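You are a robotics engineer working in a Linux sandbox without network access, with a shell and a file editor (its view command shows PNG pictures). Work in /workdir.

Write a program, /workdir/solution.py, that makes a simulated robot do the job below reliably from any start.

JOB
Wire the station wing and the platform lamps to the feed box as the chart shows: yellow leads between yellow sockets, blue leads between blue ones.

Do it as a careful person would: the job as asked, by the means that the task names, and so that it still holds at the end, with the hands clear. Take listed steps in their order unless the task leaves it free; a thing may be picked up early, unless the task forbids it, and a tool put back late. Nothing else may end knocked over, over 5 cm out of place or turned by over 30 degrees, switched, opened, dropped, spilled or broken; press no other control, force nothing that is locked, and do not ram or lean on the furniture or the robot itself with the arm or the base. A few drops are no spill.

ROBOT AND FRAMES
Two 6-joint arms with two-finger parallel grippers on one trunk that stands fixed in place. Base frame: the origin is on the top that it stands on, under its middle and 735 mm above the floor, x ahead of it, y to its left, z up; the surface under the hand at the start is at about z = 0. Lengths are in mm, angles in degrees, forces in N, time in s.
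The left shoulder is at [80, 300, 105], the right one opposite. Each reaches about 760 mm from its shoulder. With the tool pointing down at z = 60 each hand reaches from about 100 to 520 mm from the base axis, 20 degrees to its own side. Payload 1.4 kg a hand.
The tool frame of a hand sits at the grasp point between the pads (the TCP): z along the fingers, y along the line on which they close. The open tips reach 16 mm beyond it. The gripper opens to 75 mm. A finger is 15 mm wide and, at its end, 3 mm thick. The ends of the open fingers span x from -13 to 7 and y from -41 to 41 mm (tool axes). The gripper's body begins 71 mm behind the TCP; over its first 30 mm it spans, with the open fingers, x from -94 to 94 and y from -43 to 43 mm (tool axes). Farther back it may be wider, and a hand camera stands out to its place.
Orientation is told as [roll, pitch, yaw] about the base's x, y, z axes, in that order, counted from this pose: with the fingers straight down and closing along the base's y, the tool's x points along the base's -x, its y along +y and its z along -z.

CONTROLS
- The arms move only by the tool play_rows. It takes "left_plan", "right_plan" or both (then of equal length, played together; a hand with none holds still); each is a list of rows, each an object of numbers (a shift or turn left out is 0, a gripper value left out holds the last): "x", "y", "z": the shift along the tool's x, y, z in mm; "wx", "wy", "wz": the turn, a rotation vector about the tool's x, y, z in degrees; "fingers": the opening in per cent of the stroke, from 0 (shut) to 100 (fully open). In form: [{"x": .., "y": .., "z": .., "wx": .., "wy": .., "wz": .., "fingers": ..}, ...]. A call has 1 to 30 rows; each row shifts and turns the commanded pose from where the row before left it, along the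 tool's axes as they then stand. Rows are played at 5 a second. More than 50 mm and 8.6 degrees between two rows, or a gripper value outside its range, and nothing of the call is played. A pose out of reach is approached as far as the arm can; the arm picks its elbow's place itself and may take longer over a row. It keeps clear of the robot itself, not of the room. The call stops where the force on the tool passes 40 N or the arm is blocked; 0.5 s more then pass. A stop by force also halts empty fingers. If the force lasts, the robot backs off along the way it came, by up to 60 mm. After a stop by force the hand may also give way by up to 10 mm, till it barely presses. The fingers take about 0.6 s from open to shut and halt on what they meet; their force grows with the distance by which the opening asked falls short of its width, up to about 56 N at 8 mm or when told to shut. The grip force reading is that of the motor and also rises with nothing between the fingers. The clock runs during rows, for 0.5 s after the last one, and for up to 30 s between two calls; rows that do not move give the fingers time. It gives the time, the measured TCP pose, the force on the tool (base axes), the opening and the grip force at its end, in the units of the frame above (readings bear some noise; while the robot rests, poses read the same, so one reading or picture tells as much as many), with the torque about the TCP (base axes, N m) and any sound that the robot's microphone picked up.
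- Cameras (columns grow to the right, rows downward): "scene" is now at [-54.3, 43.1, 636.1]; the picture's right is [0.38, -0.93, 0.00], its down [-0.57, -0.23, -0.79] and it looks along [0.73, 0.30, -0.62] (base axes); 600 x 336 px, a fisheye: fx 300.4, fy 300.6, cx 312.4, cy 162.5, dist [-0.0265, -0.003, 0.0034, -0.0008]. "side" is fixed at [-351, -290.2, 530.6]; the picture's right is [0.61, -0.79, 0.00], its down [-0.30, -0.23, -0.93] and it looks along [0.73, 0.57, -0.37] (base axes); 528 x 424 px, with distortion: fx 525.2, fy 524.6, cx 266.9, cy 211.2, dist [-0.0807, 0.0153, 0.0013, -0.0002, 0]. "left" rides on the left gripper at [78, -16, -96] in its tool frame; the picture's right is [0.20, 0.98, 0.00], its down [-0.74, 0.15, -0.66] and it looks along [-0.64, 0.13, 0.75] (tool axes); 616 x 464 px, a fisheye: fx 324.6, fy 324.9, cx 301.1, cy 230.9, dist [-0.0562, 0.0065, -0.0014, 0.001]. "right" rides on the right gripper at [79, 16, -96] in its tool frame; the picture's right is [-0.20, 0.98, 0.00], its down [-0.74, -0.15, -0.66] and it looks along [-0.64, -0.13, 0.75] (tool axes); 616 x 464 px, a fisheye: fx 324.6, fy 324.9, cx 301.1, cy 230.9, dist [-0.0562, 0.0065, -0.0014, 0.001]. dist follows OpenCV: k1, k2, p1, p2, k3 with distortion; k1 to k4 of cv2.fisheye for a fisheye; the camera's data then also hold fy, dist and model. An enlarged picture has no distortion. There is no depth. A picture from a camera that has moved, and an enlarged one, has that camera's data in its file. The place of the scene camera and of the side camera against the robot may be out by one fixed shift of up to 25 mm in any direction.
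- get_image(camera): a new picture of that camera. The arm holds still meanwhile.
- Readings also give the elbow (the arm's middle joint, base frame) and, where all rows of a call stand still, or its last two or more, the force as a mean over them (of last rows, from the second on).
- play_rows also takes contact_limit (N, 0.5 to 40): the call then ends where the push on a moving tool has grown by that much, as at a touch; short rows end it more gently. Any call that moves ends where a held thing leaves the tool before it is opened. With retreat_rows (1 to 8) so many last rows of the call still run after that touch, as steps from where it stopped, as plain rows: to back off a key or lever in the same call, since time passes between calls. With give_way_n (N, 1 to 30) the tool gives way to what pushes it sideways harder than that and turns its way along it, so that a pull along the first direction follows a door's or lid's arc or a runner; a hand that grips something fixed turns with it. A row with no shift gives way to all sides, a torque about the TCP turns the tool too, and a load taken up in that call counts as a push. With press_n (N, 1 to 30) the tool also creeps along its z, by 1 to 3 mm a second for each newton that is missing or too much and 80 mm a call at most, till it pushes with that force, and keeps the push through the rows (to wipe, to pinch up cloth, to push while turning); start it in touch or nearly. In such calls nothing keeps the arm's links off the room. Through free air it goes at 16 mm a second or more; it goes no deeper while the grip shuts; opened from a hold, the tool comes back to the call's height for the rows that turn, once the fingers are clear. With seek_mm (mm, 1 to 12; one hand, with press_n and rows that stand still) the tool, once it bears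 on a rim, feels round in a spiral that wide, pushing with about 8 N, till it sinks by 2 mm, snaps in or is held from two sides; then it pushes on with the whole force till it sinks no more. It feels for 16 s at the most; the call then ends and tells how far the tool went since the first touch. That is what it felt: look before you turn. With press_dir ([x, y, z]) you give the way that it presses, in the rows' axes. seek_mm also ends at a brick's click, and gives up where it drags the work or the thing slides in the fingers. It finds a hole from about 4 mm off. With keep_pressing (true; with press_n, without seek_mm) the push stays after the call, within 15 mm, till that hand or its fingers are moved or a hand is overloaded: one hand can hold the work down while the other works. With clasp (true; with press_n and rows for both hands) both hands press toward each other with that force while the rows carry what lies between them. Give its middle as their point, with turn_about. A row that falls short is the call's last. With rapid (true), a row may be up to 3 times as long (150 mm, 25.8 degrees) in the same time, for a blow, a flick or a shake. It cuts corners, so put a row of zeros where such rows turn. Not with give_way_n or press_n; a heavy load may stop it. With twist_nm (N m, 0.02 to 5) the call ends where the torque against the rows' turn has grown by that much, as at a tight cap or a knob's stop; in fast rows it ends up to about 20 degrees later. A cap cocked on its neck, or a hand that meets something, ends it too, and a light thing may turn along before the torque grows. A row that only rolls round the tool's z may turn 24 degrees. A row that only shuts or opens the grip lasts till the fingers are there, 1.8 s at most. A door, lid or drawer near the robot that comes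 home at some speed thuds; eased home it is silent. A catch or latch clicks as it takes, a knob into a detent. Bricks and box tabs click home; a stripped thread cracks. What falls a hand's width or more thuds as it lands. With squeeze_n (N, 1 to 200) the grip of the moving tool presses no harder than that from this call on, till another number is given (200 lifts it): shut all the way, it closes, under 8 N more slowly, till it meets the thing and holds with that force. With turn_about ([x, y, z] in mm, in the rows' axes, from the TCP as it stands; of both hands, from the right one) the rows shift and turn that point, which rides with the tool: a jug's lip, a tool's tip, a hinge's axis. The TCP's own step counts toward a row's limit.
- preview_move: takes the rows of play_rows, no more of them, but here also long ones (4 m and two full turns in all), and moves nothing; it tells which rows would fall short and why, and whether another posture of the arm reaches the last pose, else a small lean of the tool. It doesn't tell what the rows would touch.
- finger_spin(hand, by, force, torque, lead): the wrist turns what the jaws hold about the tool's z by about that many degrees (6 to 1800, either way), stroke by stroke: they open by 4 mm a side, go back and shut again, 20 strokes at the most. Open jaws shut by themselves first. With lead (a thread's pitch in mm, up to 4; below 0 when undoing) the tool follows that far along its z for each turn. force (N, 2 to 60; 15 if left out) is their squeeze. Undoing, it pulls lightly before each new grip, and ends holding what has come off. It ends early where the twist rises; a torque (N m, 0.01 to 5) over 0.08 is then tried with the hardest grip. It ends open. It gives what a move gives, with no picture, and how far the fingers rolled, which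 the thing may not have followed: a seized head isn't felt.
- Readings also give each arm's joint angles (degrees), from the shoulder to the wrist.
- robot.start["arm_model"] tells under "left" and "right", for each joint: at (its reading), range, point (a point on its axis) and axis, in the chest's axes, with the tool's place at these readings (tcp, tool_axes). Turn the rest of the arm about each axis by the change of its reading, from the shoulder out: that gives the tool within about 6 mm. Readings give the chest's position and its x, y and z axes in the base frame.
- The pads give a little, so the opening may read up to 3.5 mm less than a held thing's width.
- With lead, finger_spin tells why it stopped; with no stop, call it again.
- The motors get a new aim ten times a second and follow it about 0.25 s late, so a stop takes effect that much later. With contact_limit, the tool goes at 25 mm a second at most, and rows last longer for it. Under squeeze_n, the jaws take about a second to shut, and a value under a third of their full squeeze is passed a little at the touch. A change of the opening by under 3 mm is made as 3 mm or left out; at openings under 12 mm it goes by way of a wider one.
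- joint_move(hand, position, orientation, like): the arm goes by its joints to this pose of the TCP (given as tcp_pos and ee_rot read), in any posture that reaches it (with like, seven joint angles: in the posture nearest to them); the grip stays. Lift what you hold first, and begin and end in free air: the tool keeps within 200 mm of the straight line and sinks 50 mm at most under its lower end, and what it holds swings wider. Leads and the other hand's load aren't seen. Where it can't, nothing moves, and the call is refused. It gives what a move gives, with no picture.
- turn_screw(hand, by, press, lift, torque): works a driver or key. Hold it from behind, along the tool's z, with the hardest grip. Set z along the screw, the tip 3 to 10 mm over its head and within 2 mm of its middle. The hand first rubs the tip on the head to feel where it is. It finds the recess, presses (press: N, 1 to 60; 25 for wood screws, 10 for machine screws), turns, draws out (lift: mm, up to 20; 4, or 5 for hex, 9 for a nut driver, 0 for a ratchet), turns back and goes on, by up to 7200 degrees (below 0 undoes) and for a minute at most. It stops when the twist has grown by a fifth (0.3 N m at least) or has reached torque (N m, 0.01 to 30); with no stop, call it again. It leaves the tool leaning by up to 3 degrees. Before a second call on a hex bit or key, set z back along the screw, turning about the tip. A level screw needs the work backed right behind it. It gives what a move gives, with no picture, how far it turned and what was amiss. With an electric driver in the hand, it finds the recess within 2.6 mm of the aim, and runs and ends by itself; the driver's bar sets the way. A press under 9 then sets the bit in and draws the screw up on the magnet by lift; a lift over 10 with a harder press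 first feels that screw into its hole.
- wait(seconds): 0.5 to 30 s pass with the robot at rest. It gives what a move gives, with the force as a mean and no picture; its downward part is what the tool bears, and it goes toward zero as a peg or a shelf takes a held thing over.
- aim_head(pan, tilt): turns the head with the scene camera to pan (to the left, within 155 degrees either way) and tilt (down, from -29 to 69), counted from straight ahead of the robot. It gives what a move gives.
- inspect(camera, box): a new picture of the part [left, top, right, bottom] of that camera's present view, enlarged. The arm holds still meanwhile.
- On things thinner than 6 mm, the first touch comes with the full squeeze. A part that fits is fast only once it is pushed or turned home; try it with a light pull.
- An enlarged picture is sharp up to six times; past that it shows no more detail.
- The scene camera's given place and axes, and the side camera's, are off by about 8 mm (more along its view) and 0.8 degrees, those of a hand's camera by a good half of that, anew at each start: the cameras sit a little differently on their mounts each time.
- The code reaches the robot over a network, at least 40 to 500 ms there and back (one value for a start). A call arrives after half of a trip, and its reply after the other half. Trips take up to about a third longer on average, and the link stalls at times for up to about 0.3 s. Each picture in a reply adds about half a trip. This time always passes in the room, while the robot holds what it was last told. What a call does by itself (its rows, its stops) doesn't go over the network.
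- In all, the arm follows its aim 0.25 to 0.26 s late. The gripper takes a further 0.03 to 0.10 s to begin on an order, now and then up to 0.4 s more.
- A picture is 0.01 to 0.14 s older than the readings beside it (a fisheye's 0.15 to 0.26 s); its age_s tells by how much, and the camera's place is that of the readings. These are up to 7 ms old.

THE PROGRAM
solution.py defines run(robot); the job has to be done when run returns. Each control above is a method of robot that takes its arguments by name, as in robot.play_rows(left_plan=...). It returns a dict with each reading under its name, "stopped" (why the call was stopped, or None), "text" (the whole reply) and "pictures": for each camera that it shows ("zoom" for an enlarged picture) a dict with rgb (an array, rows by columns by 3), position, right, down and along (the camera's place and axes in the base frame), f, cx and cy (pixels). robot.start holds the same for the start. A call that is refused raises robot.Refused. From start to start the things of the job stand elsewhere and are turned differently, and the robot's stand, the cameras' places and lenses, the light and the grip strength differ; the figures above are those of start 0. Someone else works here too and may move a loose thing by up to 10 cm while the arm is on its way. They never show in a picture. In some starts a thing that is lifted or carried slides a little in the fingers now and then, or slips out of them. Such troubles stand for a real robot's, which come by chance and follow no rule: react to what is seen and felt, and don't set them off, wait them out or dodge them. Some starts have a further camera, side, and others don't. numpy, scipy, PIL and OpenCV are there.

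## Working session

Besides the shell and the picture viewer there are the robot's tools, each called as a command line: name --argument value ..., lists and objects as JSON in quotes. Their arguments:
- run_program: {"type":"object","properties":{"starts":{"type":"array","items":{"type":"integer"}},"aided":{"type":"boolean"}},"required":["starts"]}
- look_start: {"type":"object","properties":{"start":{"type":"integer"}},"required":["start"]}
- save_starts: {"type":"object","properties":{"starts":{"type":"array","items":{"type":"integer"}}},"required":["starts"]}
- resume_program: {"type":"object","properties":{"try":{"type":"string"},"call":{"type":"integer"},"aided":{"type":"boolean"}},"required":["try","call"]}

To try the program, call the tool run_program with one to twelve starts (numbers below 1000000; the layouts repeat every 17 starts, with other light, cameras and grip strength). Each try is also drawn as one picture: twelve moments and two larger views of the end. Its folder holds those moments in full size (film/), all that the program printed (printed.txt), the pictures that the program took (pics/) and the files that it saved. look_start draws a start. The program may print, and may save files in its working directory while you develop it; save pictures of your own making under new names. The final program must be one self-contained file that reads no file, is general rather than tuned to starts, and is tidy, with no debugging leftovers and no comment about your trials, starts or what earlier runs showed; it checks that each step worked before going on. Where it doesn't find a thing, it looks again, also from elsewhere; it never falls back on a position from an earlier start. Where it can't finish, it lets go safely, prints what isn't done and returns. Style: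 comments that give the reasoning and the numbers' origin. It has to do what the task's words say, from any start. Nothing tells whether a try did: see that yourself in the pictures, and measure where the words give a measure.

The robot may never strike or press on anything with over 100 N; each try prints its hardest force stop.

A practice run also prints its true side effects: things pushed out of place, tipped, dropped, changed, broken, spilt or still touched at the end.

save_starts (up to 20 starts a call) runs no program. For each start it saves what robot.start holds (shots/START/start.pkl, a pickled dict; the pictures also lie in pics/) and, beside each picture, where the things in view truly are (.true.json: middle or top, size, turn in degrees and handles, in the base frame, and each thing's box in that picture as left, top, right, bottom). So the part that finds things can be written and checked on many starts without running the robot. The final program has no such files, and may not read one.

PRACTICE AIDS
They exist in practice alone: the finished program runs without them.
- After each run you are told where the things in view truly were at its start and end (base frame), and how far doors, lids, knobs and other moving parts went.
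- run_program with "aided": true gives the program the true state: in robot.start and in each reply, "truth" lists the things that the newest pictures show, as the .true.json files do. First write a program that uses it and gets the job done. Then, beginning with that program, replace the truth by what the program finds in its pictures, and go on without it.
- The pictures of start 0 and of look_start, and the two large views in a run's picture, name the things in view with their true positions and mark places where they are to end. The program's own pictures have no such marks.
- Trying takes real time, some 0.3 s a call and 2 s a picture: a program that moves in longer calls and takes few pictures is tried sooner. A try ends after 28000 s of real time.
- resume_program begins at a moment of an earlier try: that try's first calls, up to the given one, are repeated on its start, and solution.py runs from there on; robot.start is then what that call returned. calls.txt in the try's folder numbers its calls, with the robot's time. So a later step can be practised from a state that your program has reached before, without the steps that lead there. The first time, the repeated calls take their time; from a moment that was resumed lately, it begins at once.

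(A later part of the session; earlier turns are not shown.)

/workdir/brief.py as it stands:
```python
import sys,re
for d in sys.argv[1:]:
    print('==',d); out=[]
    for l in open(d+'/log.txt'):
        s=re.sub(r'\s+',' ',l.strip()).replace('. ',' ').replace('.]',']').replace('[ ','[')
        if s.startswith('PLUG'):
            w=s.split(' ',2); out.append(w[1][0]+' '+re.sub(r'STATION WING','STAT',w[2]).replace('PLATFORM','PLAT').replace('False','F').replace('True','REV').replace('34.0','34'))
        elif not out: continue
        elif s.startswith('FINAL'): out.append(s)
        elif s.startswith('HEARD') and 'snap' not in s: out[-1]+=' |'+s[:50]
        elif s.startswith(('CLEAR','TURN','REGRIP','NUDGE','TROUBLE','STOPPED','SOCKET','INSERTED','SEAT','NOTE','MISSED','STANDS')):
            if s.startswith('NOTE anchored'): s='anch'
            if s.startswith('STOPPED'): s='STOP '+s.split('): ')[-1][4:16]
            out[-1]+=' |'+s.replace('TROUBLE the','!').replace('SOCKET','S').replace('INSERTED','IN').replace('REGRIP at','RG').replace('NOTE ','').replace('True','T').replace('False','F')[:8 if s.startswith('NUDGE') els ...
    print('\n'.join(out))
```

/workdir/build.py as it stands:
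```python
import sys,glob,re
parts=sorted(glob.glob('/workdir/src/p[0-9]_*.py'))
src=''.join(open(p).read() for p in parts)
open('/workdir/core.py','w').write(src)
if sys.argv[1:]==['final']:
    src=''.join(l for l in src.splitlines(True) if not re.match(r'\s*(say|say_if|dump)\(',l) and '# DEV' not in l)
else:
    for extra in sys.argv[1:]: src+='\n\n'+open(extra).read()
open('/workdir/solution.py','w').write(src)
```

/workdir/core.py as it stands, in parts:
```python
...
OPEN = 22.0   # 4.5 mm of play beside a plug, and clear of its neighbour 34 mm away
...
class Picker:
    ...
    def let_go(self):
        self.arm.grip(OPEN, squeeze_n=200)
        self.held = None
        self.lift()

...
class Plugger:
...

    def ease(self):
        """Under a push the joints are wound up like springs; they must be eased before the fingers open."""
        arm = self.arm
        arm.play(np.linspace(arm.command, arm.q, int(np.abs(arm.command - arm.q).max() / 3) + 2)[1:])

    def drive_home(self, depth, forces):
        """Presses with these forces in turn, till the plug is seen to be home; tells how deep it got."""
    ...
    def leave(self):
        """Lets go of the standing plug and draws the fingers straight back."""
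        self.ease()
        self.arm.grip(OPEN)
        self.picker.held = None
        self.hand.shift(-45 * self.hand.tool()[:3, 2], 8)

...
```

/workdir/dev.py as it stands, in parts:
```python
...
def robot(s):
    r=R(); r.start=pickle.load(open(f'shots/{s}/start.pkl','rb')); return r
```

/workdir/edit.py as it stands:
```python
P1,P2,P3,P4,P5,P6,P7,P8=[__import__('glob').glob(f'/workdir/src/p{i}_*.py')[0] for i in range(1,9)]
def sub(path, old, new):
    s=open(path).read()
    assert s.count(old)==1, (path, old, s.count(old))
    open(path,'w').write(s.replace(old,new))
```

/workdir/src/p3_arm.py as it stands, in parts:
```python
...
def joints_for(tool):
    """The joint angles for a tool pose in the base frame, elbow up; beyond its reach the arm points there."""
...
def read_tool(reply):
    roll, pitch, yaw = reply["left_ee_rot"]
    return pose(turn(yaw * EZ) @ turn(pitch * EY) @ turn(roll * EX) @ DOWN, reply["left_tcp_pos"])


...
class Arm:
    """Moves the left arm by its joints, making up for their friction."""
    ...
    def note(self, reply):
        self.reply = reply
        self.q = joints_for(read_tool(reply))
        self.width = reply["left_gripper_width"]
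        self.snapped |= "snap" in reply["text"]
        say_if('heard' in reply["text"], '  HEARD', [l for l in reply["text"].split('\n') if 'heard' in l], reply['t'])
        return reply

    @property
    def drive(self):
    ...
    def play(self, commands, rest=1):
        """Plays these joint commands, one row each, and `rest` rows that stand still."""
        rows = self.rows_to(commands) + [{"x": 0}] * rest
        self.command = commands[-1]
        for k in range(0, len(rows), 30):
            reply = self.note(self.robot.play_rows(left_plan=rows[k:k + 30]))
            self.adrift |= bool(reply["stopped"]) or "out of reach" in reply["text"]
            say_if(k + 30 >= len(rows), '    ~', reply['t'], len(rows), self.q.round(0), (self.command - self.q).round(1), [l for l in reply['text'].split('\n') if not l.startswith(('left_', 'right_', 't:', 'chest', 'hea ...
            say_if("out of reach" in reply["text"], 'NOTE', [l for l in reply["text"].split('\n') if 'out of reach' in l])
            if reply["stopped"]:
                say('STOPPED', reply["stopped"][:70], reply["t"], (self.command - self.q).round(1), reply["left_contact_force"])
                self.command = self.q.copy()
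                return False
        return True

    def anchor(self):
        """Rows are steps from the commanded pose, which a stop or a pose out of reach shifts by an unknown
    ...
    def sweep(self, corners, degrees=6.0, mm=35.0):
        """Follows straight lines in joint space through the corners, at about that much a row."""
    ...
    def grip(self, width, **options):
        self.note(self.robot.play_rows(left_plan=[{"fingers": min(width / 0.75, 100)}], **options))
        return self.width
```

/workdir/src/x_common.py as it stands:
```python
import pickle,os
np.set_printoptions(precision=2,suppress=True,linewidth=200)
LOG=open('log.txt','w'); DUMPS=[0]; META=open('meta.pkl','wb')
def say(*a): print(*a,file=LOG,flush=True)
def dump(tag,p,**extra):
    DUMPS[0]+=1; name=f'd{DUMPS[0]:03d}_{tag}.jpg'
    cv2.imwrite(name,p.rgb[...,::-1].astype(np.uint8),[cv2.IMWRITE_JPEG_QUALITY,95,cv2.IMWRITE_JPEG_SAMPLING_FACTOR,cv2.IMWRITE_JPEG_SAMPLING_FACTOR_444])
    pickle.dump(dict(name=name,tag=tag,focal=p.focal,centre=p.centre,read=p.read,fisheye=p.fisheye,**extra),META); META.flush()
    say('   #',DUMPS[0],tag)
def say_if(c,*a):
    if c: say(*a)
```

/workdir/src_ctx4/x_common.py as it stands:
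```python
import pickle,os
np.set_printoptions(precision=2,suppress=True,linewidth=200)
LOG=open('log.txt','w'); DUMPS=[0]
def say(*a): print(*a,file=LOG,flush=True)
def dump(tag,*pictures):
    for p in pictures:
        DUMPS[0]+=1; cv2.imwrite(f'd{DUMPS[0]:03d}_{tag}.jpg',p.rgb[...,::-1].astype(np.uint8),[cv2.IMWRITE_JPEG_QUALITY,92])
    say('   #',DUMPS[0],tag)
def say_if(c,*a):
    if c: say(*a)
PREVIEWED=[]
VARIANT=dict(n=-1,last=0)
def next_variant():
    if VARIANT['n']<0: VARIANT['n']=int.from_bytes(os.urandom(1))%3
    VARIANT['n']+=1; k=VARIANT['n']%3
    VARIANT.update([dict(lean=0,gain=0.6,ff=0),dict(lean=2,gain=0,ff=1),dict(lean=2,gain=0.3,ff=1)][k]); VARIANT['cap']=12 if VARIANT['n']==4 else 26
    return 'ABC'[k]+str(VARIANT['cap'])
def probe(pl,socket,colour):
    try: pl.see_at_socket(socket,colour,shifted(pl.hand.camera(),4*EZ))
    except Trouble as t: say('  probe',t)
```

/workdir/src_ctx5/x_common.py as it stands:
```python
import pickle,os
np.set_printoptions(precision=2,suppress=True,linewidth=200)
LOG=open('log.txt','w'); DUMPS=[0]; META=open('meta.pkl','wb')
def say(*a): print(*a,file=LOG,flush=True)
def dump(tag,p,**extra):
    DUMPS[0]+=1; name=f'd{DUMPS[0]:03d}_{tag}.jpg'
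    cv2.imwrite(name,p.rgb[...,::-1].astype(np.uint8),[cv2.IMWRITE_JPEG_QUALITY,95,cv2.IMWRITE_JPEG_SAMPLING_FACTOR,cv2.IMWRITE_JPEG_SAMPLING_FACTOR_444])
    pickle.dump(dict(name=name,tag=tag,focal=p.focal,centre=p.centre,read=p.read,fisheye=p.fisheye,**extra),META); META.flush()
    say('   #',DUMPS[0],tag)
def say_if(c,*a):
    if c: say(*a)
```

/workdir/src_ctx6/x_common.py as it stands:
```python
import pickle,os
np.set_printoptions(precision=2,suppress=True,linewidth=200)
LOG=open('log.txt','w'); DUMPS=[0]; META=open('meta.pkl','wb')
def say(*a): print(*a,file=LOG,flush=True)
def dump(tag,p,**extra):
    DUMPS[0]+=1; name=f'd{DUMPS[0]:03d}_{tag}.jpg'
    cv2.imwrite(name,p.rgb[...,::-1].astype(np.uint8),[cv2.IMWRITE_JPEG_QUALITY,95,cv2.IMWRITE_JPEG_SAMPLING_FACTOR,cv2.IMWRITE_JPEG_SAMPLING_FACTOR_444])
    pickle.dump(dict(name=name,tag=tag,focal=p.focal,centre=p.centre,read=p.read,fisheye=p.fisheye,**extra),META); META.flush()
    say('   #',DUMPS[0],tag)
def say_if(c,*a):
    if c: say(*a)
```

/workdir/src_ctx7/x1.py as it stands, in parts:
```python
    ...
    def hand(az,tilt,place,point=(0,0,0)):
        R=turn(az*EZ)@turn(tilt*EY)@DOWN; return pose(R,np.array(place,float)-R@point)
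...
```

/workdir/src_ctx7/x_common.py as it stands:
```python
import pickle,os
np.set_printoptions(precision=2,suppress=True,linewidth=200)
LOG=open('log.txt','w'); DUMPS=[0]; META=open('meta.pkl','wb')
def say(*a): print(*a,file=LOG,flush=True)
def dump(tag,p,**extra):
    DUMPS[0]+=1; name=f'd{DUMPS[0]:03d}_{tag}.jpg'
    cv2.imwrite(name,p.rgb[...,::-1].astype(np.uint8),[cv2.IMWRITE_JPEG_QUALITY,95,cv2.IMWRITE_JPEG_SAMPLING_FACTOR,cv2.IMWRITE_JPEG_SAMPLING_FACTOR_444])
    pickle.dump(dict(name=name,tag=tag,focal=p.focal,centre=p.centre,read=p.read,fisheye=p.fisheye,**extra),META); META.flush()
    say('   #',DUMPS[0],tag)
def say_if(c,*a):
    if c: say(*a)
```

```bash
cd /workdir && ls runs | tail -20; ls runs/027_start120; grep -n "" runs/027_start120/log.txt | sed -n 1,110p | cut -c1-200
```

```text
023_start89
023_start92
023_start94
023_start96
023_start98
024_start103
024_start104
024_start106
024_start108
024_start109
024_start111
024_start113
024_start114
024_start115
024_start117
024_start120
024_start123
025_start114
026_start114
027_start120
calls.txt
d001_survey.jpg
d002_find.jpg
d003_lying.jpg
d004_lying.jpg
d005_lying.jpg
d006_nudged.jpg
d007_survey.jpg
d008_find.jpg
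d009_lying.jpg
d010_lying.jpg
d011_lying.jpg
d012_held.jpg
d013_survey.jpg
film
film.png
log.txt
meta.pkl
pics
printed.txt
solution.py
1:    ~ 6.5 13 [  0. -36.  85.  55.  91.   0.] [-0.8 -0.2  1.2 -1.6 -0.  -1.1] 
2:board [505.12 186.07   0.  ] -45.46755979369223
3:    ~ 16.1 11 [ 8. 19. 64. 77. 89. -0.] [ 0.2  0.9 -1.3  1.2 -0.7 -0.7] 
4:  look 0 [ 0.2  1.4  1.8 13.2  5.4  3.5] 0.96 380
5:    ~ 20.1 11 [ -7.   5. 107.  19.  69. -18.] [-0.1 -1.8  1.3 -1.9 -1.  -0.7] 
6:  look 0 [-0.5 -0.6 -0.4  6.1  2.4 -5.1] 0.94 302
7:    ~ 23.7 9 [22.  3. 97. 60. 97. 23.] [ 0.3 -1.1 -1.6  1.4  0.9  1.3] 
8:  look 0 [-0.   0.3  0.4 -0.1 -1.4  0.9] 0.87 432
9:    ~ 28.4 15 [  2.  23.  69.  80.  80. -59.] [-0.1  1.6 -1.7  1.2 -1.  -1.3] 
10:  look 0 [-0.2  0.4 -0.5  1.   1.   0.5] 0.89 492
11:cal [  0.22  -0.66   0.34   1.92   1.24   1.61   0.     0.02   0.03   0.25   0.37  -0.     0.25   0.04   0.03   0.05   0.12   0.01  -0.33  -0.19  -0.31   3.73   2.12  -0.04  -0.11   0.29   0.44 -25
12:   7.04  -0.13]
13:    ~ 34.5 21 [ -0. -36.  85.  55.  90.  -0.] [-0.  -0.3  0.9 -1.4  1.1  1.3] 
14:   # 1 survey
15:  survey blue [0.98 0.53] [1.9  1.53 1.25 0.94] [-154.   -70.     5.6] 110
16:  survey blue [0.97 0.49] [1.9  1.54 1.24 0.88] [-191.   -85.     5.6] 110
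17:  survey blue [0.97 0.5 ] [1.87 1.42 1.39 0.9 ] [-72.   49.    5.6] -110
18:  survey blue [0.96 0.49] [1.79 1.49 1.31 0.98] [-37.   34.    5.6] -100
19:  survey blue [0.63 0.03] [0.91 0.99 0.39 0.29] [-31.   55.    5.6] 70
20:  survey yellow [1.   0.48] [1.88 1.53 1.13 0.87] [-43.  -74.    5.6] 120
21:  survey yellow [1.   0.52] [1.84 1.51 1.19 0.84] [-78.  -94.    5.6] 120
22:  survey yellow [0.97 0.51] [1.78 1.61 1.21 1.05] [-143.   129.     5.6] -90
23:  survey yellow [0.97 0.48] [1.85 1.57 1.31 1.  ] [-183.   127.     5.6] -90
24:  survey yellow [0.64 0.13] [0.93 0.89 0.47 0.36] [-31.  -93.    5.6] -50
25:    option blue STATION WING [-38.  36.   6.] -103 25 86.0 (-25, False, 2) -0.4
26:    option yellow PLATFORM [-42. -74.   5.] 119 29 73.0 (34.0, True, 2) 3.7
27:PLUG blue STATION WING [-38.  36.   6.] -103 (-25, False, 2) -0.4 34.5
28:  NUDGE 12 [-27.05  35.86   0.  ] [-8, -4, -14, 0, -20, 18, 15, 20, 11, 23] 18 6.5
29:    ~ 49.8 14 [-1. 33. 77. 58. 78. 44.] [-0.3  0.7 -1.1  1.  -1.   1.1] 
30:  look 0 [-0.1  0.2  0.1  0.9  2.  -0.5] 0.56 185
31:   # 2 find
32:  lying [-38.   36.1   5.5] -103 [ 0. -0.] 0.82 (0, 0, 0, 0)
33:   # 3 lying
34:    ~ 55.2 8 [-1. 34. 82. 50. 78. 44.] [ 0.5  1.4  0.9 -1.   0.9  0.9] 
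35:  lying [-37.8  36.6   5.6] -103 [ 0. -0.] 0.87 (0, 0, 0, 0)
36:   # 4 lying
37:  hover -3.8 -2.0 2.7
38:    ~ 58.1 6 [-0. 35. 82. 51. 78. 44.] [ 0.5  1.4  1.2 -1.3  0.8  1.1] 
39:  lying [-37.7  36.6   5.6] -103 [ 0. -0.] 0.88 (0, 0, 0, 0)
40:   # 5 lying
41:  hover 0.3 0.1 1.1
42:    ~ 60.9 5 [-0. 36. 82. 50. 78. 44.] [ 0.4  1.6  0.6 -1.   0.8  1. ] 
43:    ~ 62.9 5 [-0. 36. 82. 50. 78. 44.] [ 0.4  1.6  0.6 -0.6  0.8  0.9] 
44:    ~ 64.9 5 [-0. 36. 82. 50. 78. 44.] [ 0.4  1.6  0.5 -0.5  0.8  0.9] 
45:  landed [-2.37  1.54  3.23] [-2.9, 1.3, 2.8]
46:  stroke 15.5 [-24.84  38.51   3.18] [-2.9, 1.3, 2.8]
47:    ~ 66.7 4 [-1. 35. 84. 48. 78. 44.] [-0.8 -1.1  1.7 -0.7  1.  -1.2] 
48:  stroke 15.8 [-24.57  38.53   3.78] [4.6, -1.3, 4.1]
49:    ~ 68.7 5 [-2. 34. 86. 47. 77. 43.] [-0.6 -0.9  1.3  1.   1.6 -1.3] 
50:  stroke 8.0 [-32.35  39.86   4.38] [4.9, -1.9, 2.7]
51:    ~ 70.7 5 [-2. 33. 87. 47. 77. 43.] [-0.9 -0.7  1.7  2.6  1.7 -1.4] 
52:  stroke 3.8 [-36.5   37.97   3.38] [4.3, -1.2, 3.3]
53:    ~ 72.5 4 [-3. 33. 88. 47. 77. 42.] [-0.6 -1.   1.2  2.4  1.7 -1.3] 
54:  stroke -2.4 [-42.77  37.49   3.28] [5.0, -0.4, 2.4]
55:   # 6 nudged
56:    ~ 75.2 5 [-3. 32. 88. 48. 78. 42.] [-0.3 -2.   0.9  0.7  0.6 -0.9] 
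57:    ~ 77.2 5 [-3. 30. 83. 56. 78. 41.] [-0.4 -2.4 -0.3  0.5  0.5 -0.7] 
58:    ~ 80.8 13 [  1. -37.  85.  54.  91.   0.] [-0.2  0.   0.4 -0.8  0.2 -1.1] 
59:   # 7 survey
60:  survey blue [0.98 0.53] [1.9  1.53 1.25 0.89] [-154.   -70.     5.6] 110
61:  survey blue [0.97 0.49] [1.91 1.51 1.22 0.86] [-191.   -85.     5.6] 110
62:  survey blue [0.86 0.38] [1.73 1.52 1.19 0.98] [-61.   35.    5.6] -120
63:  survey blue [0.84 0.4 ] [1.72 1.32 1.28 0.8 ] [-72.   50.    5.6] -110
64:  survey blue [0.6  0.02] [0.94 0.89 0.37 0.25] [-50.   54.    5.6] 60
65:  survey yellow [1.   0.48] [1.81 1.52 1.12 0.87] [-43.  -74.    5.6] 120
66:  survey yellow [1.   0.52] [1.82 1.51 1.18 0.86] [-78.  -94.    5.6] 120
67:  survey yellow [0.97 0.51] [1.79 1.55 1.21 1.03] [-143.   129.     5.6] -90
68:  survey yellow [0.97 0.48] [1.87 1.58 1.29 0.97] [-183.   127.     5.6] -90
69:  survey yellow [0.64 0.13] [1.01 0.9  0.34 0.4 ] [-31.  -93.    5.6] -50
70:    option yellow PLATFORM [-43. -74.   6.] 119 30 72.0 (34.0, True, 2) 3.9
71:PLUG yellow PLATFORM [-43. -74.   6.] 119 (34.0, True, 2) 3.9 80.8
72:    ~ 98.2 25 [-1. 27. 97. 63. 55. 68.] [-0.3  0.4  0.9  0.6 -1.1  1.3] 
73:  look 0 [ 0.2  0.1  0.2  1.4  1.1 -0.4] 0.73 342
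74:   # 8 find
75:  lying [-43. -74.   5.] 119 [0. 0.] 0.92 (0, 0, 0, 0)
76:   # 9 lying
77:    ~ 103.8 8 [ -1.  30. 100.  55.  55.  68.] [ 0.5  1.   1.  -1.1  0.9  1.1] 
78:  lying [-41.5 -73.3   5.3] 120 [0. 0.] 0.91 (0, 0, 0, 0)
79:   # 10 lying
80:  hover 4.0 -0.3 -0.7
81:    ~ 106.8 6 [ -1.  30. 101.  54.  55.  69.] [ 0.6  1.   0.9 -0.8  1.   1.1] 
82:  lying [-41.  -72.6   5.5] 120 [0. 0.] 0.91 (0, 0, 0, 0)
83:   # 11 lying
84:  hover 0.3 -0.3 -0.5
85:    ~ 109.6 5 [ -1.  32. 101.  54.  55.  69.] [ 0.4  1.1  0.5 -0.5  0.8  0.7] 
86:    ~ 111.6 5 [ -1.  32. 101.  54.  55.  69.] [ 0.4  1.3  0.5 -0.5  0.8  0.7] 
87:  landed [0.73 0.82 1.26] [-0.5, 0.9, 1.2]
88:  grip 11.2 113.0
89:    ~ 115.0 5 [ -1.  31. 101.  54.  55.  69.] [ 0.4 -2.2  0.5 -0.7  0.6  0.7] 
90:    ~ 117.0 5 [-2. 27. 98. 62. 55. 68.] [-0.3 -1.9 -1.1  1.1  0.6 -0.9] 
91:  held [  -0.   -3. -179.] [ 0.8 -1.3 -1.9] 0.91 11.2 new
92:   # 12 held
93:  TURN to [-110.    0.    6.] 129
94:    ~ 119.9 4 [-17.  31.  95.  67.  58.  62.] [ 0.2  1.  -0.8  1.   0.5 -0.9] 
95:    ~ 122.3 7 [-17.  34.  97.  62.  58.  62.] [ 0.5  1.   0.8 -1.   0.8  1. ] 
96:    ~ 124.3 5 [-17.  35.  97.  62.  57.  62.] [ 0.6  2.9  0.6 -0.8  1.3  0.8] 
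97:    ~ 128.1 5 [-17.  31. 101.  58.  57.  62.] [ 0.6  0.4 -3.2  3.3  1.4  0.9] 
98:    ~ 130.1 5 [-20.  25. 101.  62.  57.  59.] [ 0.7  0.7 -5.4  5.   1.4  0.4] 
99:    ~ 135.5 22 [ -5. -44.  92.  52.  86.   0.] [ 4.9  7.7 -8.   1.7  5.5 -1. ] 
100:   # 13 survey
101:  survey blue [0.99 0.5 ] [1.92 1.55 1.19 0.87] [-155.   -68.     5.6] 110
102:  survey blue [0.97 0.49] [1.9  1.51 1.22 0.88] [-191.   -85.     5.6] 110
103:  survey blue [0.86 0.38] [1.75 1.52 1.18 0.98] [-61.   35.    5.6] -120
104:  survey blue [0.84 0.4 ] [1.71 1.31 1.29 0.78] [-72.   50.    5.6] -110
105:  survey blue [0.6  0.17] [1.06 0.89 0.62 0.47] [-148.   -89.     5.6] -70
106:  survey yellow [1.   0.51] [1.76 1.54 1.15 0.93] [-112.     3.     5.6] 130
107:  survey yellow [0.98 0.46] [1.75 1.44 1.06 0.84] [-79.  -94.    5.6] 120
108:  survey yellow [0.97 0.51] [1.78 1.57 1.21 1.01] [-143.   129.     5.6] -90
109:  survey yellow [0.97 0.49] [1.87 1.58 1.29 1.  ] [-182.   127.     5.6] -90
110:  survey yellow [0.62 0.32] [1.02 0.91 0.75 0.67] [ -68.  -113.     5.6] -60
```

```bash
cd /workdir && cp -r src src_ctx8; tail -22 runs/027_start120/calls.txt | cut -c1-420
```

```text
68 111.6 s play_rows
69 113.0 s play_rows
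70 115.0 s play_rows
71 117.0 s play_rows
72 117.5 s inspect
73 119.9 s play_rows
74 122.3 s play_rows
75 124.3 s play_rows
76 126.1 s play_rows
77 128.1 s play_rows
78 130.1 s play_rows
79 135.5 s play_rows
80 136.1 s get_image
81 136.8 s inspect
82 137.5 s inspect
83 138.3 s inspect
84 139.0 s inspect
85 140.2 s inspect
86 141.7 s inspect
87 142.8 s inspect
88 144.8 s inspect
89 145.7 s inspect
```

```bash
cd /workdir && cat > src/x13.py <<'EOF'
def run(robot):
    def show(tag, r):
        q = joints_for(read_tool(r))
        say(tag, r['t'], r['left_tcp_pos'], r['left_ee_rot'], q.round(1), r['left_contact_force'], r['left_gripper_width'], r['stopped'], [l for l in r['text'].split('\n') if not l.startswith(('left_', 'right_', 't:', 'chest', 'head', 'left joints'))])
    show('start', robot.start)
    say(robot.preview_move(left_plan=[{"x": 0}])["text"])
    say(robot.preview_move(left_plan=[{"z": -900}])["text"])
    show('still', robot.play_rows(left_plan=[{"x": 0}] * 3))
    show('open', robot.play_rows(left_plan=[{"fingers": OPEN / .75}], squeeze_n=200))
    say(robot.preview_move(left_plan=[{"z": -900}])["text"])
    show('still', robot.play_rows(left_plan=[{"x": 0}] * 3))
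    say(robot.preview_move(left_plan=[{"z": -900}])["text"])
    show('up', robot.play_rows(left_plan=[{"z": -4}] * 3 + [{"x": 0}]))
    say(robot.preview_move(left_plan=[{"z": -888}])["text"])
    show('up', robot.play_rows(left_plan=[{"z": -10}] * 3 + [{"x": 0}]))
    say(robot.preview_move(left_plan=[{"z": -858}])["text"])
EOF
python3 build.py src/x_common.py src/x13.py
```

```text
(no output)
```

resume_program --try "027_start120" --call 75

```text
start 120: the program ran to its end; ended at 136 s after 11 calls; force stops 0; side effects: none; picture: runs/028_start120/film.png
truly, at the start (base frame, mm): yellow lead middle [569.0, 508.0, 2.0]; yellow plug middle [450.0, 409.0, 6.0], turned 137.0 degrees; yellow plug middle [480.0, 382.0, 6.0], turned 137.0 degrees; yellow lead middle [291.0, 66.0, 3.0]; yellow plug middle [369.0, 181.0, 6.0], turned 164.0 degrees; yellow plug middle [407.0, 171.0, 6.0], turned 164.0 degrees; blue lead middle [578.0, 371.0, 2.0]; blue plug middle [473.0, 276.0, 6.0], turned 114.0 degrees; blue plug middle [486.0, 241.0, 6.0], turned 122.0 degrees; blue lead middle [258.0, 116.0, 2.0]; blue plug middle [294.0, 266.0, 6.0], turned 159.0 degrees; blue plug middle [331.0, 252.0, 6.0], turned 159.0 degrees; scatter jar middle [543.0, -168.0, 396.0], turned -147.0 degrees; wiring chart middle [665.0, 34.0, 133.0], turned -135.0 degrees; model goods van middle [556.0, -153.0, 527.0], turned 43.0 degrees; scatter jar middle [618.0, -93.0, 396.0], turned -138.0 degrees
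truly, at the end (base frame, mm): yellow lead middle [569.0, 508.0, 2.0]; yellow plug middle [450.0, 409.0, 6.0], turned 137.0 degrees; yellow plug middle [480.0, 382.0, 6.0], turned 137.0 degrees; yellow lead middle [314.0, 111.0, 6.0]; yellow plug middle [369.0, 181.0, 6.0], turned 165.0 degrees; yellow plug middle [411.0, 273.0, 6.0], turned 175.0 degrees; blue lead middle [577.0, 371.0, 2.0]; blue plug middle [473.0, 276.0, 6.0], turned 114.0 degrees; blue plug middle [470.0, 259.0, 6.0], turned 105.0 degrees; blue lead middle [264.0, 114.0, 2.0]; blue plug middle [294.0, 266.0, 6.0], turned 159.0 degrees; blue plug middle [331.0, 252.0, 6.0], turned 158.0 degrees; scatter jar middle [543.0, -168.0, 396.0], turned -147.0 degrees; wiring chart middle [665.0, 34.0, 133.0], turned -135.0 degrees; model goods van middle [556.0, -153.0, 527.0], turned 43.0 degrees; scatter jar middle [618.0, -93.0, 396.0], turned -138.0 degrees
```

```bash
cd /workdir && cat runs/028_start120/log.txt | cut -c1-500
```

```text
start 124.3 [409.2, 278.7, 20.9] [-2.6, 35.1, 82.1] [-17.   34.9  96.8  62.1  57.3  61.9] [-2.0, 1.5, 7.8] 11.2 None []
every row is in reach
left hand would fall short: row 1 (row 1: joint 4 at its end (1 is at the shoulder); short by 789.0 mm and 0.0 degrees; no clear posture reaches the last pose from here)
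still 126.8 [409.3, 278.4, 21.0] [-2.6, 35.3, 82.1] [-17.   35.   96.7  62.2  57.1  61.8] [-2.8, 2.0, 7.7] 11.2 None []
open 128.7 [409.4, 279.0, 22.6] [-2.8, 35.4, 82.1] [-17.2  34.8  96.7  62.3  57.   61.7] [-0.4, -0.7, -0.3] 22.4 None ["left hand out of reach, approached as far as the arm can: row 1 (row 1: the arm can't take that pose from this posture; short by 0.0 mm and 3.0 degrees)"]
left hand would fall short: row 1 (row 1: joint 4 at its end (1 is at the shoulder); short by 772.0 mm and 0.0 degrees; no clear posture reaches the last pose from here)
still 130.8 [409.4, 278.9, 22.5] [-2.8, 35.4, 82.1] [-17.1  34.8  96.7  62.3  57.   61.7] [0.7, 0.6, -0.1] 22.4 None []
left hand would fall short: row 1 (row 1: joint 4 at its end (1 is at the shoulder); short by 772.0 mm and 0.0 degrees; no clear posture reaches the last pose from here)
up 133.0 [408.0, 280.2, 18.9] [-3.4, 36.4, 82.6] [-17.8  34.9  98.1  60.9  55.9  61.6] [0.7, -0.3, 2.0] 22.4 None []
left hand would fall short: row 1 (row 1: joint 4 at its end (1 is at the shoulder); short by 774.0 mm and 0.0 degrees; no clear posture reaches the last pose from here)
up 135.3 [405.4, 296.4, 31.8] [-2.6, 36.1, 82.8] [-20.1  34.9  94.8  66.2  57.1  58.8] [-1.1, -1.1, 0.1] 22.4 None []
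left hand would fall short: row 1 (row 1: joint 4 at its end (1 is at the shoulder); short by 774.0 mm and 0.0 degrees; no clear posture reaches the last pose from here)
```

```bash
cd /workdir && cat > src/x13.py <<'EOF'
import re
def run(robot):
    arm = Arm(robot)
    def probe():
        out = []
        for row in ({"z": -900}, {"x": 900}, {"y": 900}, {"wz": 170}):
            t = robot.preview_move(left_plan=[row])["text"]
            out.append(re.findall(r'short by ([\d.]+) mm and ([\d.]+)', t)[:1])
        return out
    def show(tag):
        r = arm.reply
        say(tag, r['t'], r['left_tcp_pos'], r['left_ee_rot'], arm.q.round(1), r['left_contact_force'], r['left_gripper_width'], r['stopped'], [l[-70:] for l in r['text'].split('\n') if not l.startswith(('left_', 'right_', 't:', 'chest', 'head', 'left joints'))], probe())
    arm.command = arm.q + (0.6, 2.9, 0.6, -0.8, 1.3, 0.8)
    show('start')
    arm.play([arm.command - (0, 1.8, 0, 0, 0, 0)])
    show('eased')
    arm.grip(OPEN, squeeze_n=200)
    show('open')
    arm.grip(0)
    show('shut')
    arm.grip(0, squeeze_n=5)
    show('light')
    arm.grip(16, squeeze_n=200)
    show('16')
    arm.grip(OPEN)
    show('22')
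    arm.sweep([arm.q - (0, 3, 0, 0, 0, 0), arm.q - (0, 15, 3, 3, 0, 0)])
    arm.anchor()
    arm.sweep([arm.q - (0, 4, 4, 4, 0, 0)])
    show('air')
    for w in (60, 22, 0, 22):
        arm.grip(w)
        show(w)
EOF
python3 build.py src/x_common.py src/x13.py
```

```text
(no output)
```

resume_program --try "027_start120" --call 75

```text
start 120: the program ran to its end; ended at 168 s after 61 calls; force stops 0; side effects: none; picture: runs/029_start120/film.png
truly, at the start (base frame, mm): yellow lead middle [569.0, 508.0, 2.0]; yellow plug middle [450.0, 409.0, 6.0], turned 137.0 degrees; yellow plug middle [480.0, 382.0, 6.0], turned 137.0 degrees; yellow lead middle [291.0, 66.0, 3.0]; yellow plug middle [369.0, 181.0, 6.0], turned 164.0 degrees; yellow plug middle [407.0, 171.0, 6.0], turned 164.0 degrees; blue lead middle [578.0, 371.0, 2.0]; blue plug middle [473.0, 276.0, 6.0], turned 114.0 degrees; blue plug middle [486.0, 241.0, 6.0], turned 122.0 degrees; blue lead middle [258.0, 116.0, 2.0]; blue plug middle [294.0, 266.0, 6.0], turned 159.0 degrees; blue plug middle [331.0, 252.0, 6.0], turned 159.0 degrees; scatter jar middle [543.0, -168.0, 396.0], turned -147.0 degrees; wiring chart middle [665.0, 34.0, 133.0], turned -135.0 degrees; model goods van middle [556.0, -153.0, 527.0], turned 43.0 degrees; scatter jar middle [618.0, -93.0, 396.0], turned -138.0 degrees
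truly, at the end (base frame, mm): yellow lead middle [569.0, 508.0, 2.0]; yellow plug middle [450.0, 409.0, 6.0], turned 137.0 degrees; yellow plug middle [480.0, 382.0, 6.0], turned 137.0 degrees; yellow lead middle [314.0, 111.0, 6.0]; yellow plug middle [369.0, 181.0, 6.0], turned 165.0 degrees; yellow plug middle [412.0, 273.0, 6.0], turned 175.0 degrees; blue lead middle [577.0, 371.0, 2.0]; blue plug middle [473.0, 276.0, 6.0], turned 114.0 degrees; blue plug middle [470.0, 259.0, 6.0], turned 105.0 degrees; blue lead middle [264.0, 114.0, 2.0]; blue plug middle [294.0, 266.0, 6.0], turned 159.0 degrees; blue plug middle [331.0, 252.0, 6.0], turned 158.0 degrees; scatter jar middle [543.0, -168.0, 396.0], turned -147.0 degrees; wiring chart middle [665.0, 34.0, 133.0], turned -135.0 degrees; model goods van middle [556.0, -153.0, 527.0], turned 43.0 degrees; scatter jar middle [618.0, -93.0, 396.0], turned -138.0 degrees
```

```bash
cd /workdir && cat runs/029_start120/log.txt | cut -c1-400
```

```text
start 124.3 [409.2, 278.7, 20.9] [-2.6, 35.1, 82.1] [-17.   34.9  96.8  62.1  57.3  61.9] [-2.0, 1.5, 7.8] 11.2 None [] [[('789.0', '0.0')], [('531.0', '0.0')], [('631.0', '0.0')], []]
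    ~ 127.6 2 [-17.  35.  97.  62.  57.  62.] [ 0.6  1.1  0.7 -1.   1.5  0.8] 
eased 127.6 [409.4, 278.1, 21.6] [-2.6, 35.3, 82.1] [-17.   34.9  96.7  62.3  57.1  61.9] [-1.6, 1.0, 4.3] 11.2 None [] [[('790.0', '0.0')], [('532.0', '1.0')], [('629.0', '0.0')], []]
open 131.4 [409.6, 278.7, 22.7] [-2.8, 35.4, 82.1] [-17.1  34.8  96.7  62.3  57.   61.8] [-1.0, -0.1, -0.1] 22.4 None [] [[('790.0', '0.0')], [('532.0', '1.0')], [('629.0', '0.0')], []]
shut 134.8 [409.5, 278.9, 22.6] [-2.8, 35.4, 82.1] [-17.1  34.8  96.7  62.3  57.   61.7] [0.3, -0.6, 0.2] 11.4 None [] [[('790.0', '0.0')], [('532.0', '1.0')], [('629.0', '0.0')], []]
light 137.9 [409.5, 278.8, 22.6] [-2.7, 35.4, 82.1] [-17.1  34.9  96.6  62.5  57.   61.7] [0.7, -1.1, 0.4] 12.2 None [] [[('790.0', '0.0')], [('532.0', '1.0')], [('629.0', '0.0')], []]
16 141.6 [409.5, 278.8, 22.6] [-2.7, 35.4, 82.1] [-17.1  34.9  96.6  62.5  57.   61.7] [-0.1, 0.1, 0.0] 16.2 None [] [[('790.0', '0.0')], [('532.0', '1.0')], [('629.0', '0.0')], []]
22 145.0 [409.4, 278.8, 22.5] [-2.7, 35.4, 82.1] [-17.1  34.9  96.6  62.4  57.   61.7] [0.8, -0.5, 0.5] 22.2 None [] [[('790.0', '0.0')], [('532.0', '1.0')], [('629.0', '0.0')], []]
    ~ 148.9 5 [-17.  20.  93.  59.  58.  62.] [ 0.3 -1.5 -0.4 -0.9  0.6  0.8] 
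NOTE anchored [ 0.3  -1.54 -0.39 -0.93  0.61  0.78] [-0.08  0.14 -0.09  0.15 -0.04 -0.13]
    ~ 151.8 4 [-17.  16.  88.  55.  57.  62.] [ 0.1 -1.3 -1.  -1.1  0.2  0.1] 
air 151.8 [473.6, 299.4, 169.9] [-35.4, 15.6, 67.5] [-17.1  15.8  88.3  54.6  57.4  61.7] [0.2, 0.1, -1.7] 22.2 None [] [[('761.0', '0.0')], [('516.0', '0.0')], [('548.0', '0.0')], []]
60 155.2 [473.8, 299.2, 170.3] [-35.4, 15.5, 67.5] [-17.   15.8  88.2  54.6  57.5  61.7] [-0.3, -0.1, -0.8] 60.2 None [] [[('761.0', '0.0')], [('516.0', '0.0')], [('548.0', '0.0')], []]
22 158.6 [474.1, 299.3, 171.0] [-35.5, 15.5, 67.5] [-17.   15.8  88.1  54.6  57.5  61.8] [0.6, 0.0, -0.8] 22.2 None [] [[('761.0', '0.0')], [('516.0', '0.0')], [('548.0', '0.0')], []]
0 162.2 [475.1, 299.6, 171.9] [-35.9, 15.2, 67.4] [-17.1  15.7  88.1  54.2  57.5  61.8] [1.2, 1.3, -0.4] 0.0 None [] [[('761.0', '0.0')], [('516.0', '0.0')], [('548.0', '0.0')], []]
22 165.5 [475.2, 299.9, 172.2] [-35.9, 15.2, 67.4] [-17.1  15.7  88.   54.3  57.5  61.7] [0.5, 0.3, -0.2] 22.0 None [] [[('761.0', '0.0')], [('516.0', '0.0')], [('548.0', '0.0')], []]
```

```bash
cd /workdir && python3 - <<'EOF'
from edit import *
sub(P3,'''        self.snapped |= "snap" in reply["text"]
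''','''        self.snapped |= "snap" in reply["text"]
        self.adrift |= bool(reply["stopped"]) or "out of reach" in reply["text"]
        say_if("out of reach" in reply["text"], 'NOTE', [l[-90:] for l in reply["text"].split('\\n') if 'out of reach' in l])
''')
sub(P3,'''            self.adrift |= bool(reply["stopped"]) or "out of reach" in reply["text"]
            say_if(k''','''            say_if(k''')
sub(P3,'''            say_if("out of reach" in reply["text"], 'NOTE', [l for l in reply["text"].split('\\n') if 'out of reach' in l])
''','')
sub(P3,'''        return self.width''','''        return self.width

    def ease(self):
        """Takes back the commands to where the joints are; under a push they are wound up like springs."""
        self.play(np.linspace(self.command, self.q, int(np.abs(self.command - self.q).max() / 3) + 2)[1:])

    def release(self, width):
        """Opens the fingers from a hold, with the full squeeze for next time. Unless it is eased first, the arm jumps."""
        self.ease()
        self.grip(width, squeeze_n=200)''')
sub(P7,'''    def ease(self):
        """Under a push the joints are wound up like springs; they must be eased before the fingers open."""
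        arm = self.arm
        arm.play(np.linspace(arm.command, arm.q, int(np.abs(arm.command - arm.q).max() / 3) + 2)[1:])

''','')
sub(P7,'''        self.ease()
        self.arm.grip(OPEN)
''','''        self.arm.release(OPEN)
''')
sub(P7,'''            self.ease()
            hand.shift''','''            arm.ease()
            hand.shift''')
sub(P7,'''        self.arm.grip(OPEN, squeeze_n=200)
''','''        self.arm.release(OPEN)
''')
sub(P7,'''        arm.grip(16, squeeze_n=200)
''','''        arm.release(16)
''')
EOF
python3 brief.py runs/024_start113 | cut -c1-220; cat runs/024_start113/printed.txt | tail -3
```

```text
== runs/024_start113
y PLAT [-52 -118 6] 60 (-25, REV, 0) 4.5 25.3 |TURN to [-170 -100 6] 100
y PLAT [-168 -102 5] 103 (34, F, 0) 20.0 61.6 |S -197.8 0 |IN T 13.9 120.6
b STAT [-106 21 6] -95 (15, F, 0) 18.4 124.2 |RG [-90 -20 6] -75 |S 197.8 0 |IN T 14.1 201.7
y STAT [-129 133 6] -79 (5, F, 0) 18.4 205.5 |RG [-190 60 6] -59 |S 231.8 5 |IN T 14.1 280.6
b PLAT [-202 0 5] 84 (5, REV, 0) 18.5 284.4 |TURN to [-170 -40 6] 104
b PLAT [-171 -39 5] 104 (34, F, 0) 20.0 324.9 |S -231.8 0 |IN T 13.7 375.2
y WING [-172 120 6] -120 (5, F, 0) 20.0 378.8 |RG [-230 160 6] 170 |S -60.95 40 |IN T 14.0 450.9
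b LAMPS [-237 1 6] 124 (34, F, 0) 20.0 454.6 |S 60.95 0 |IN T 13.7 510.5 |STANDS -60.95 0.8
y LAMPS [-93 -93 5] 85 (34, F, 0) 20.0 514.0 |S 94.95 0 |IN T 13.8 575.5 |STANDS -60.95 0.73 |unseen blue WING |search 1 |STANDS -60.95 0.73 |search 2 |STANDS -60.95 0.73 |search 3 |STANDS -60.95 0.73
FINAL [('Sb', 14.1), ('Wb', 0.0), ('Lb', 13.7), ('Pb', 13.7), ('Sy', 14.1), ('Wy', 14.0), ('Ly', 13.8), ('Py', 13.9)]
Not plugged in: blue at WING
```

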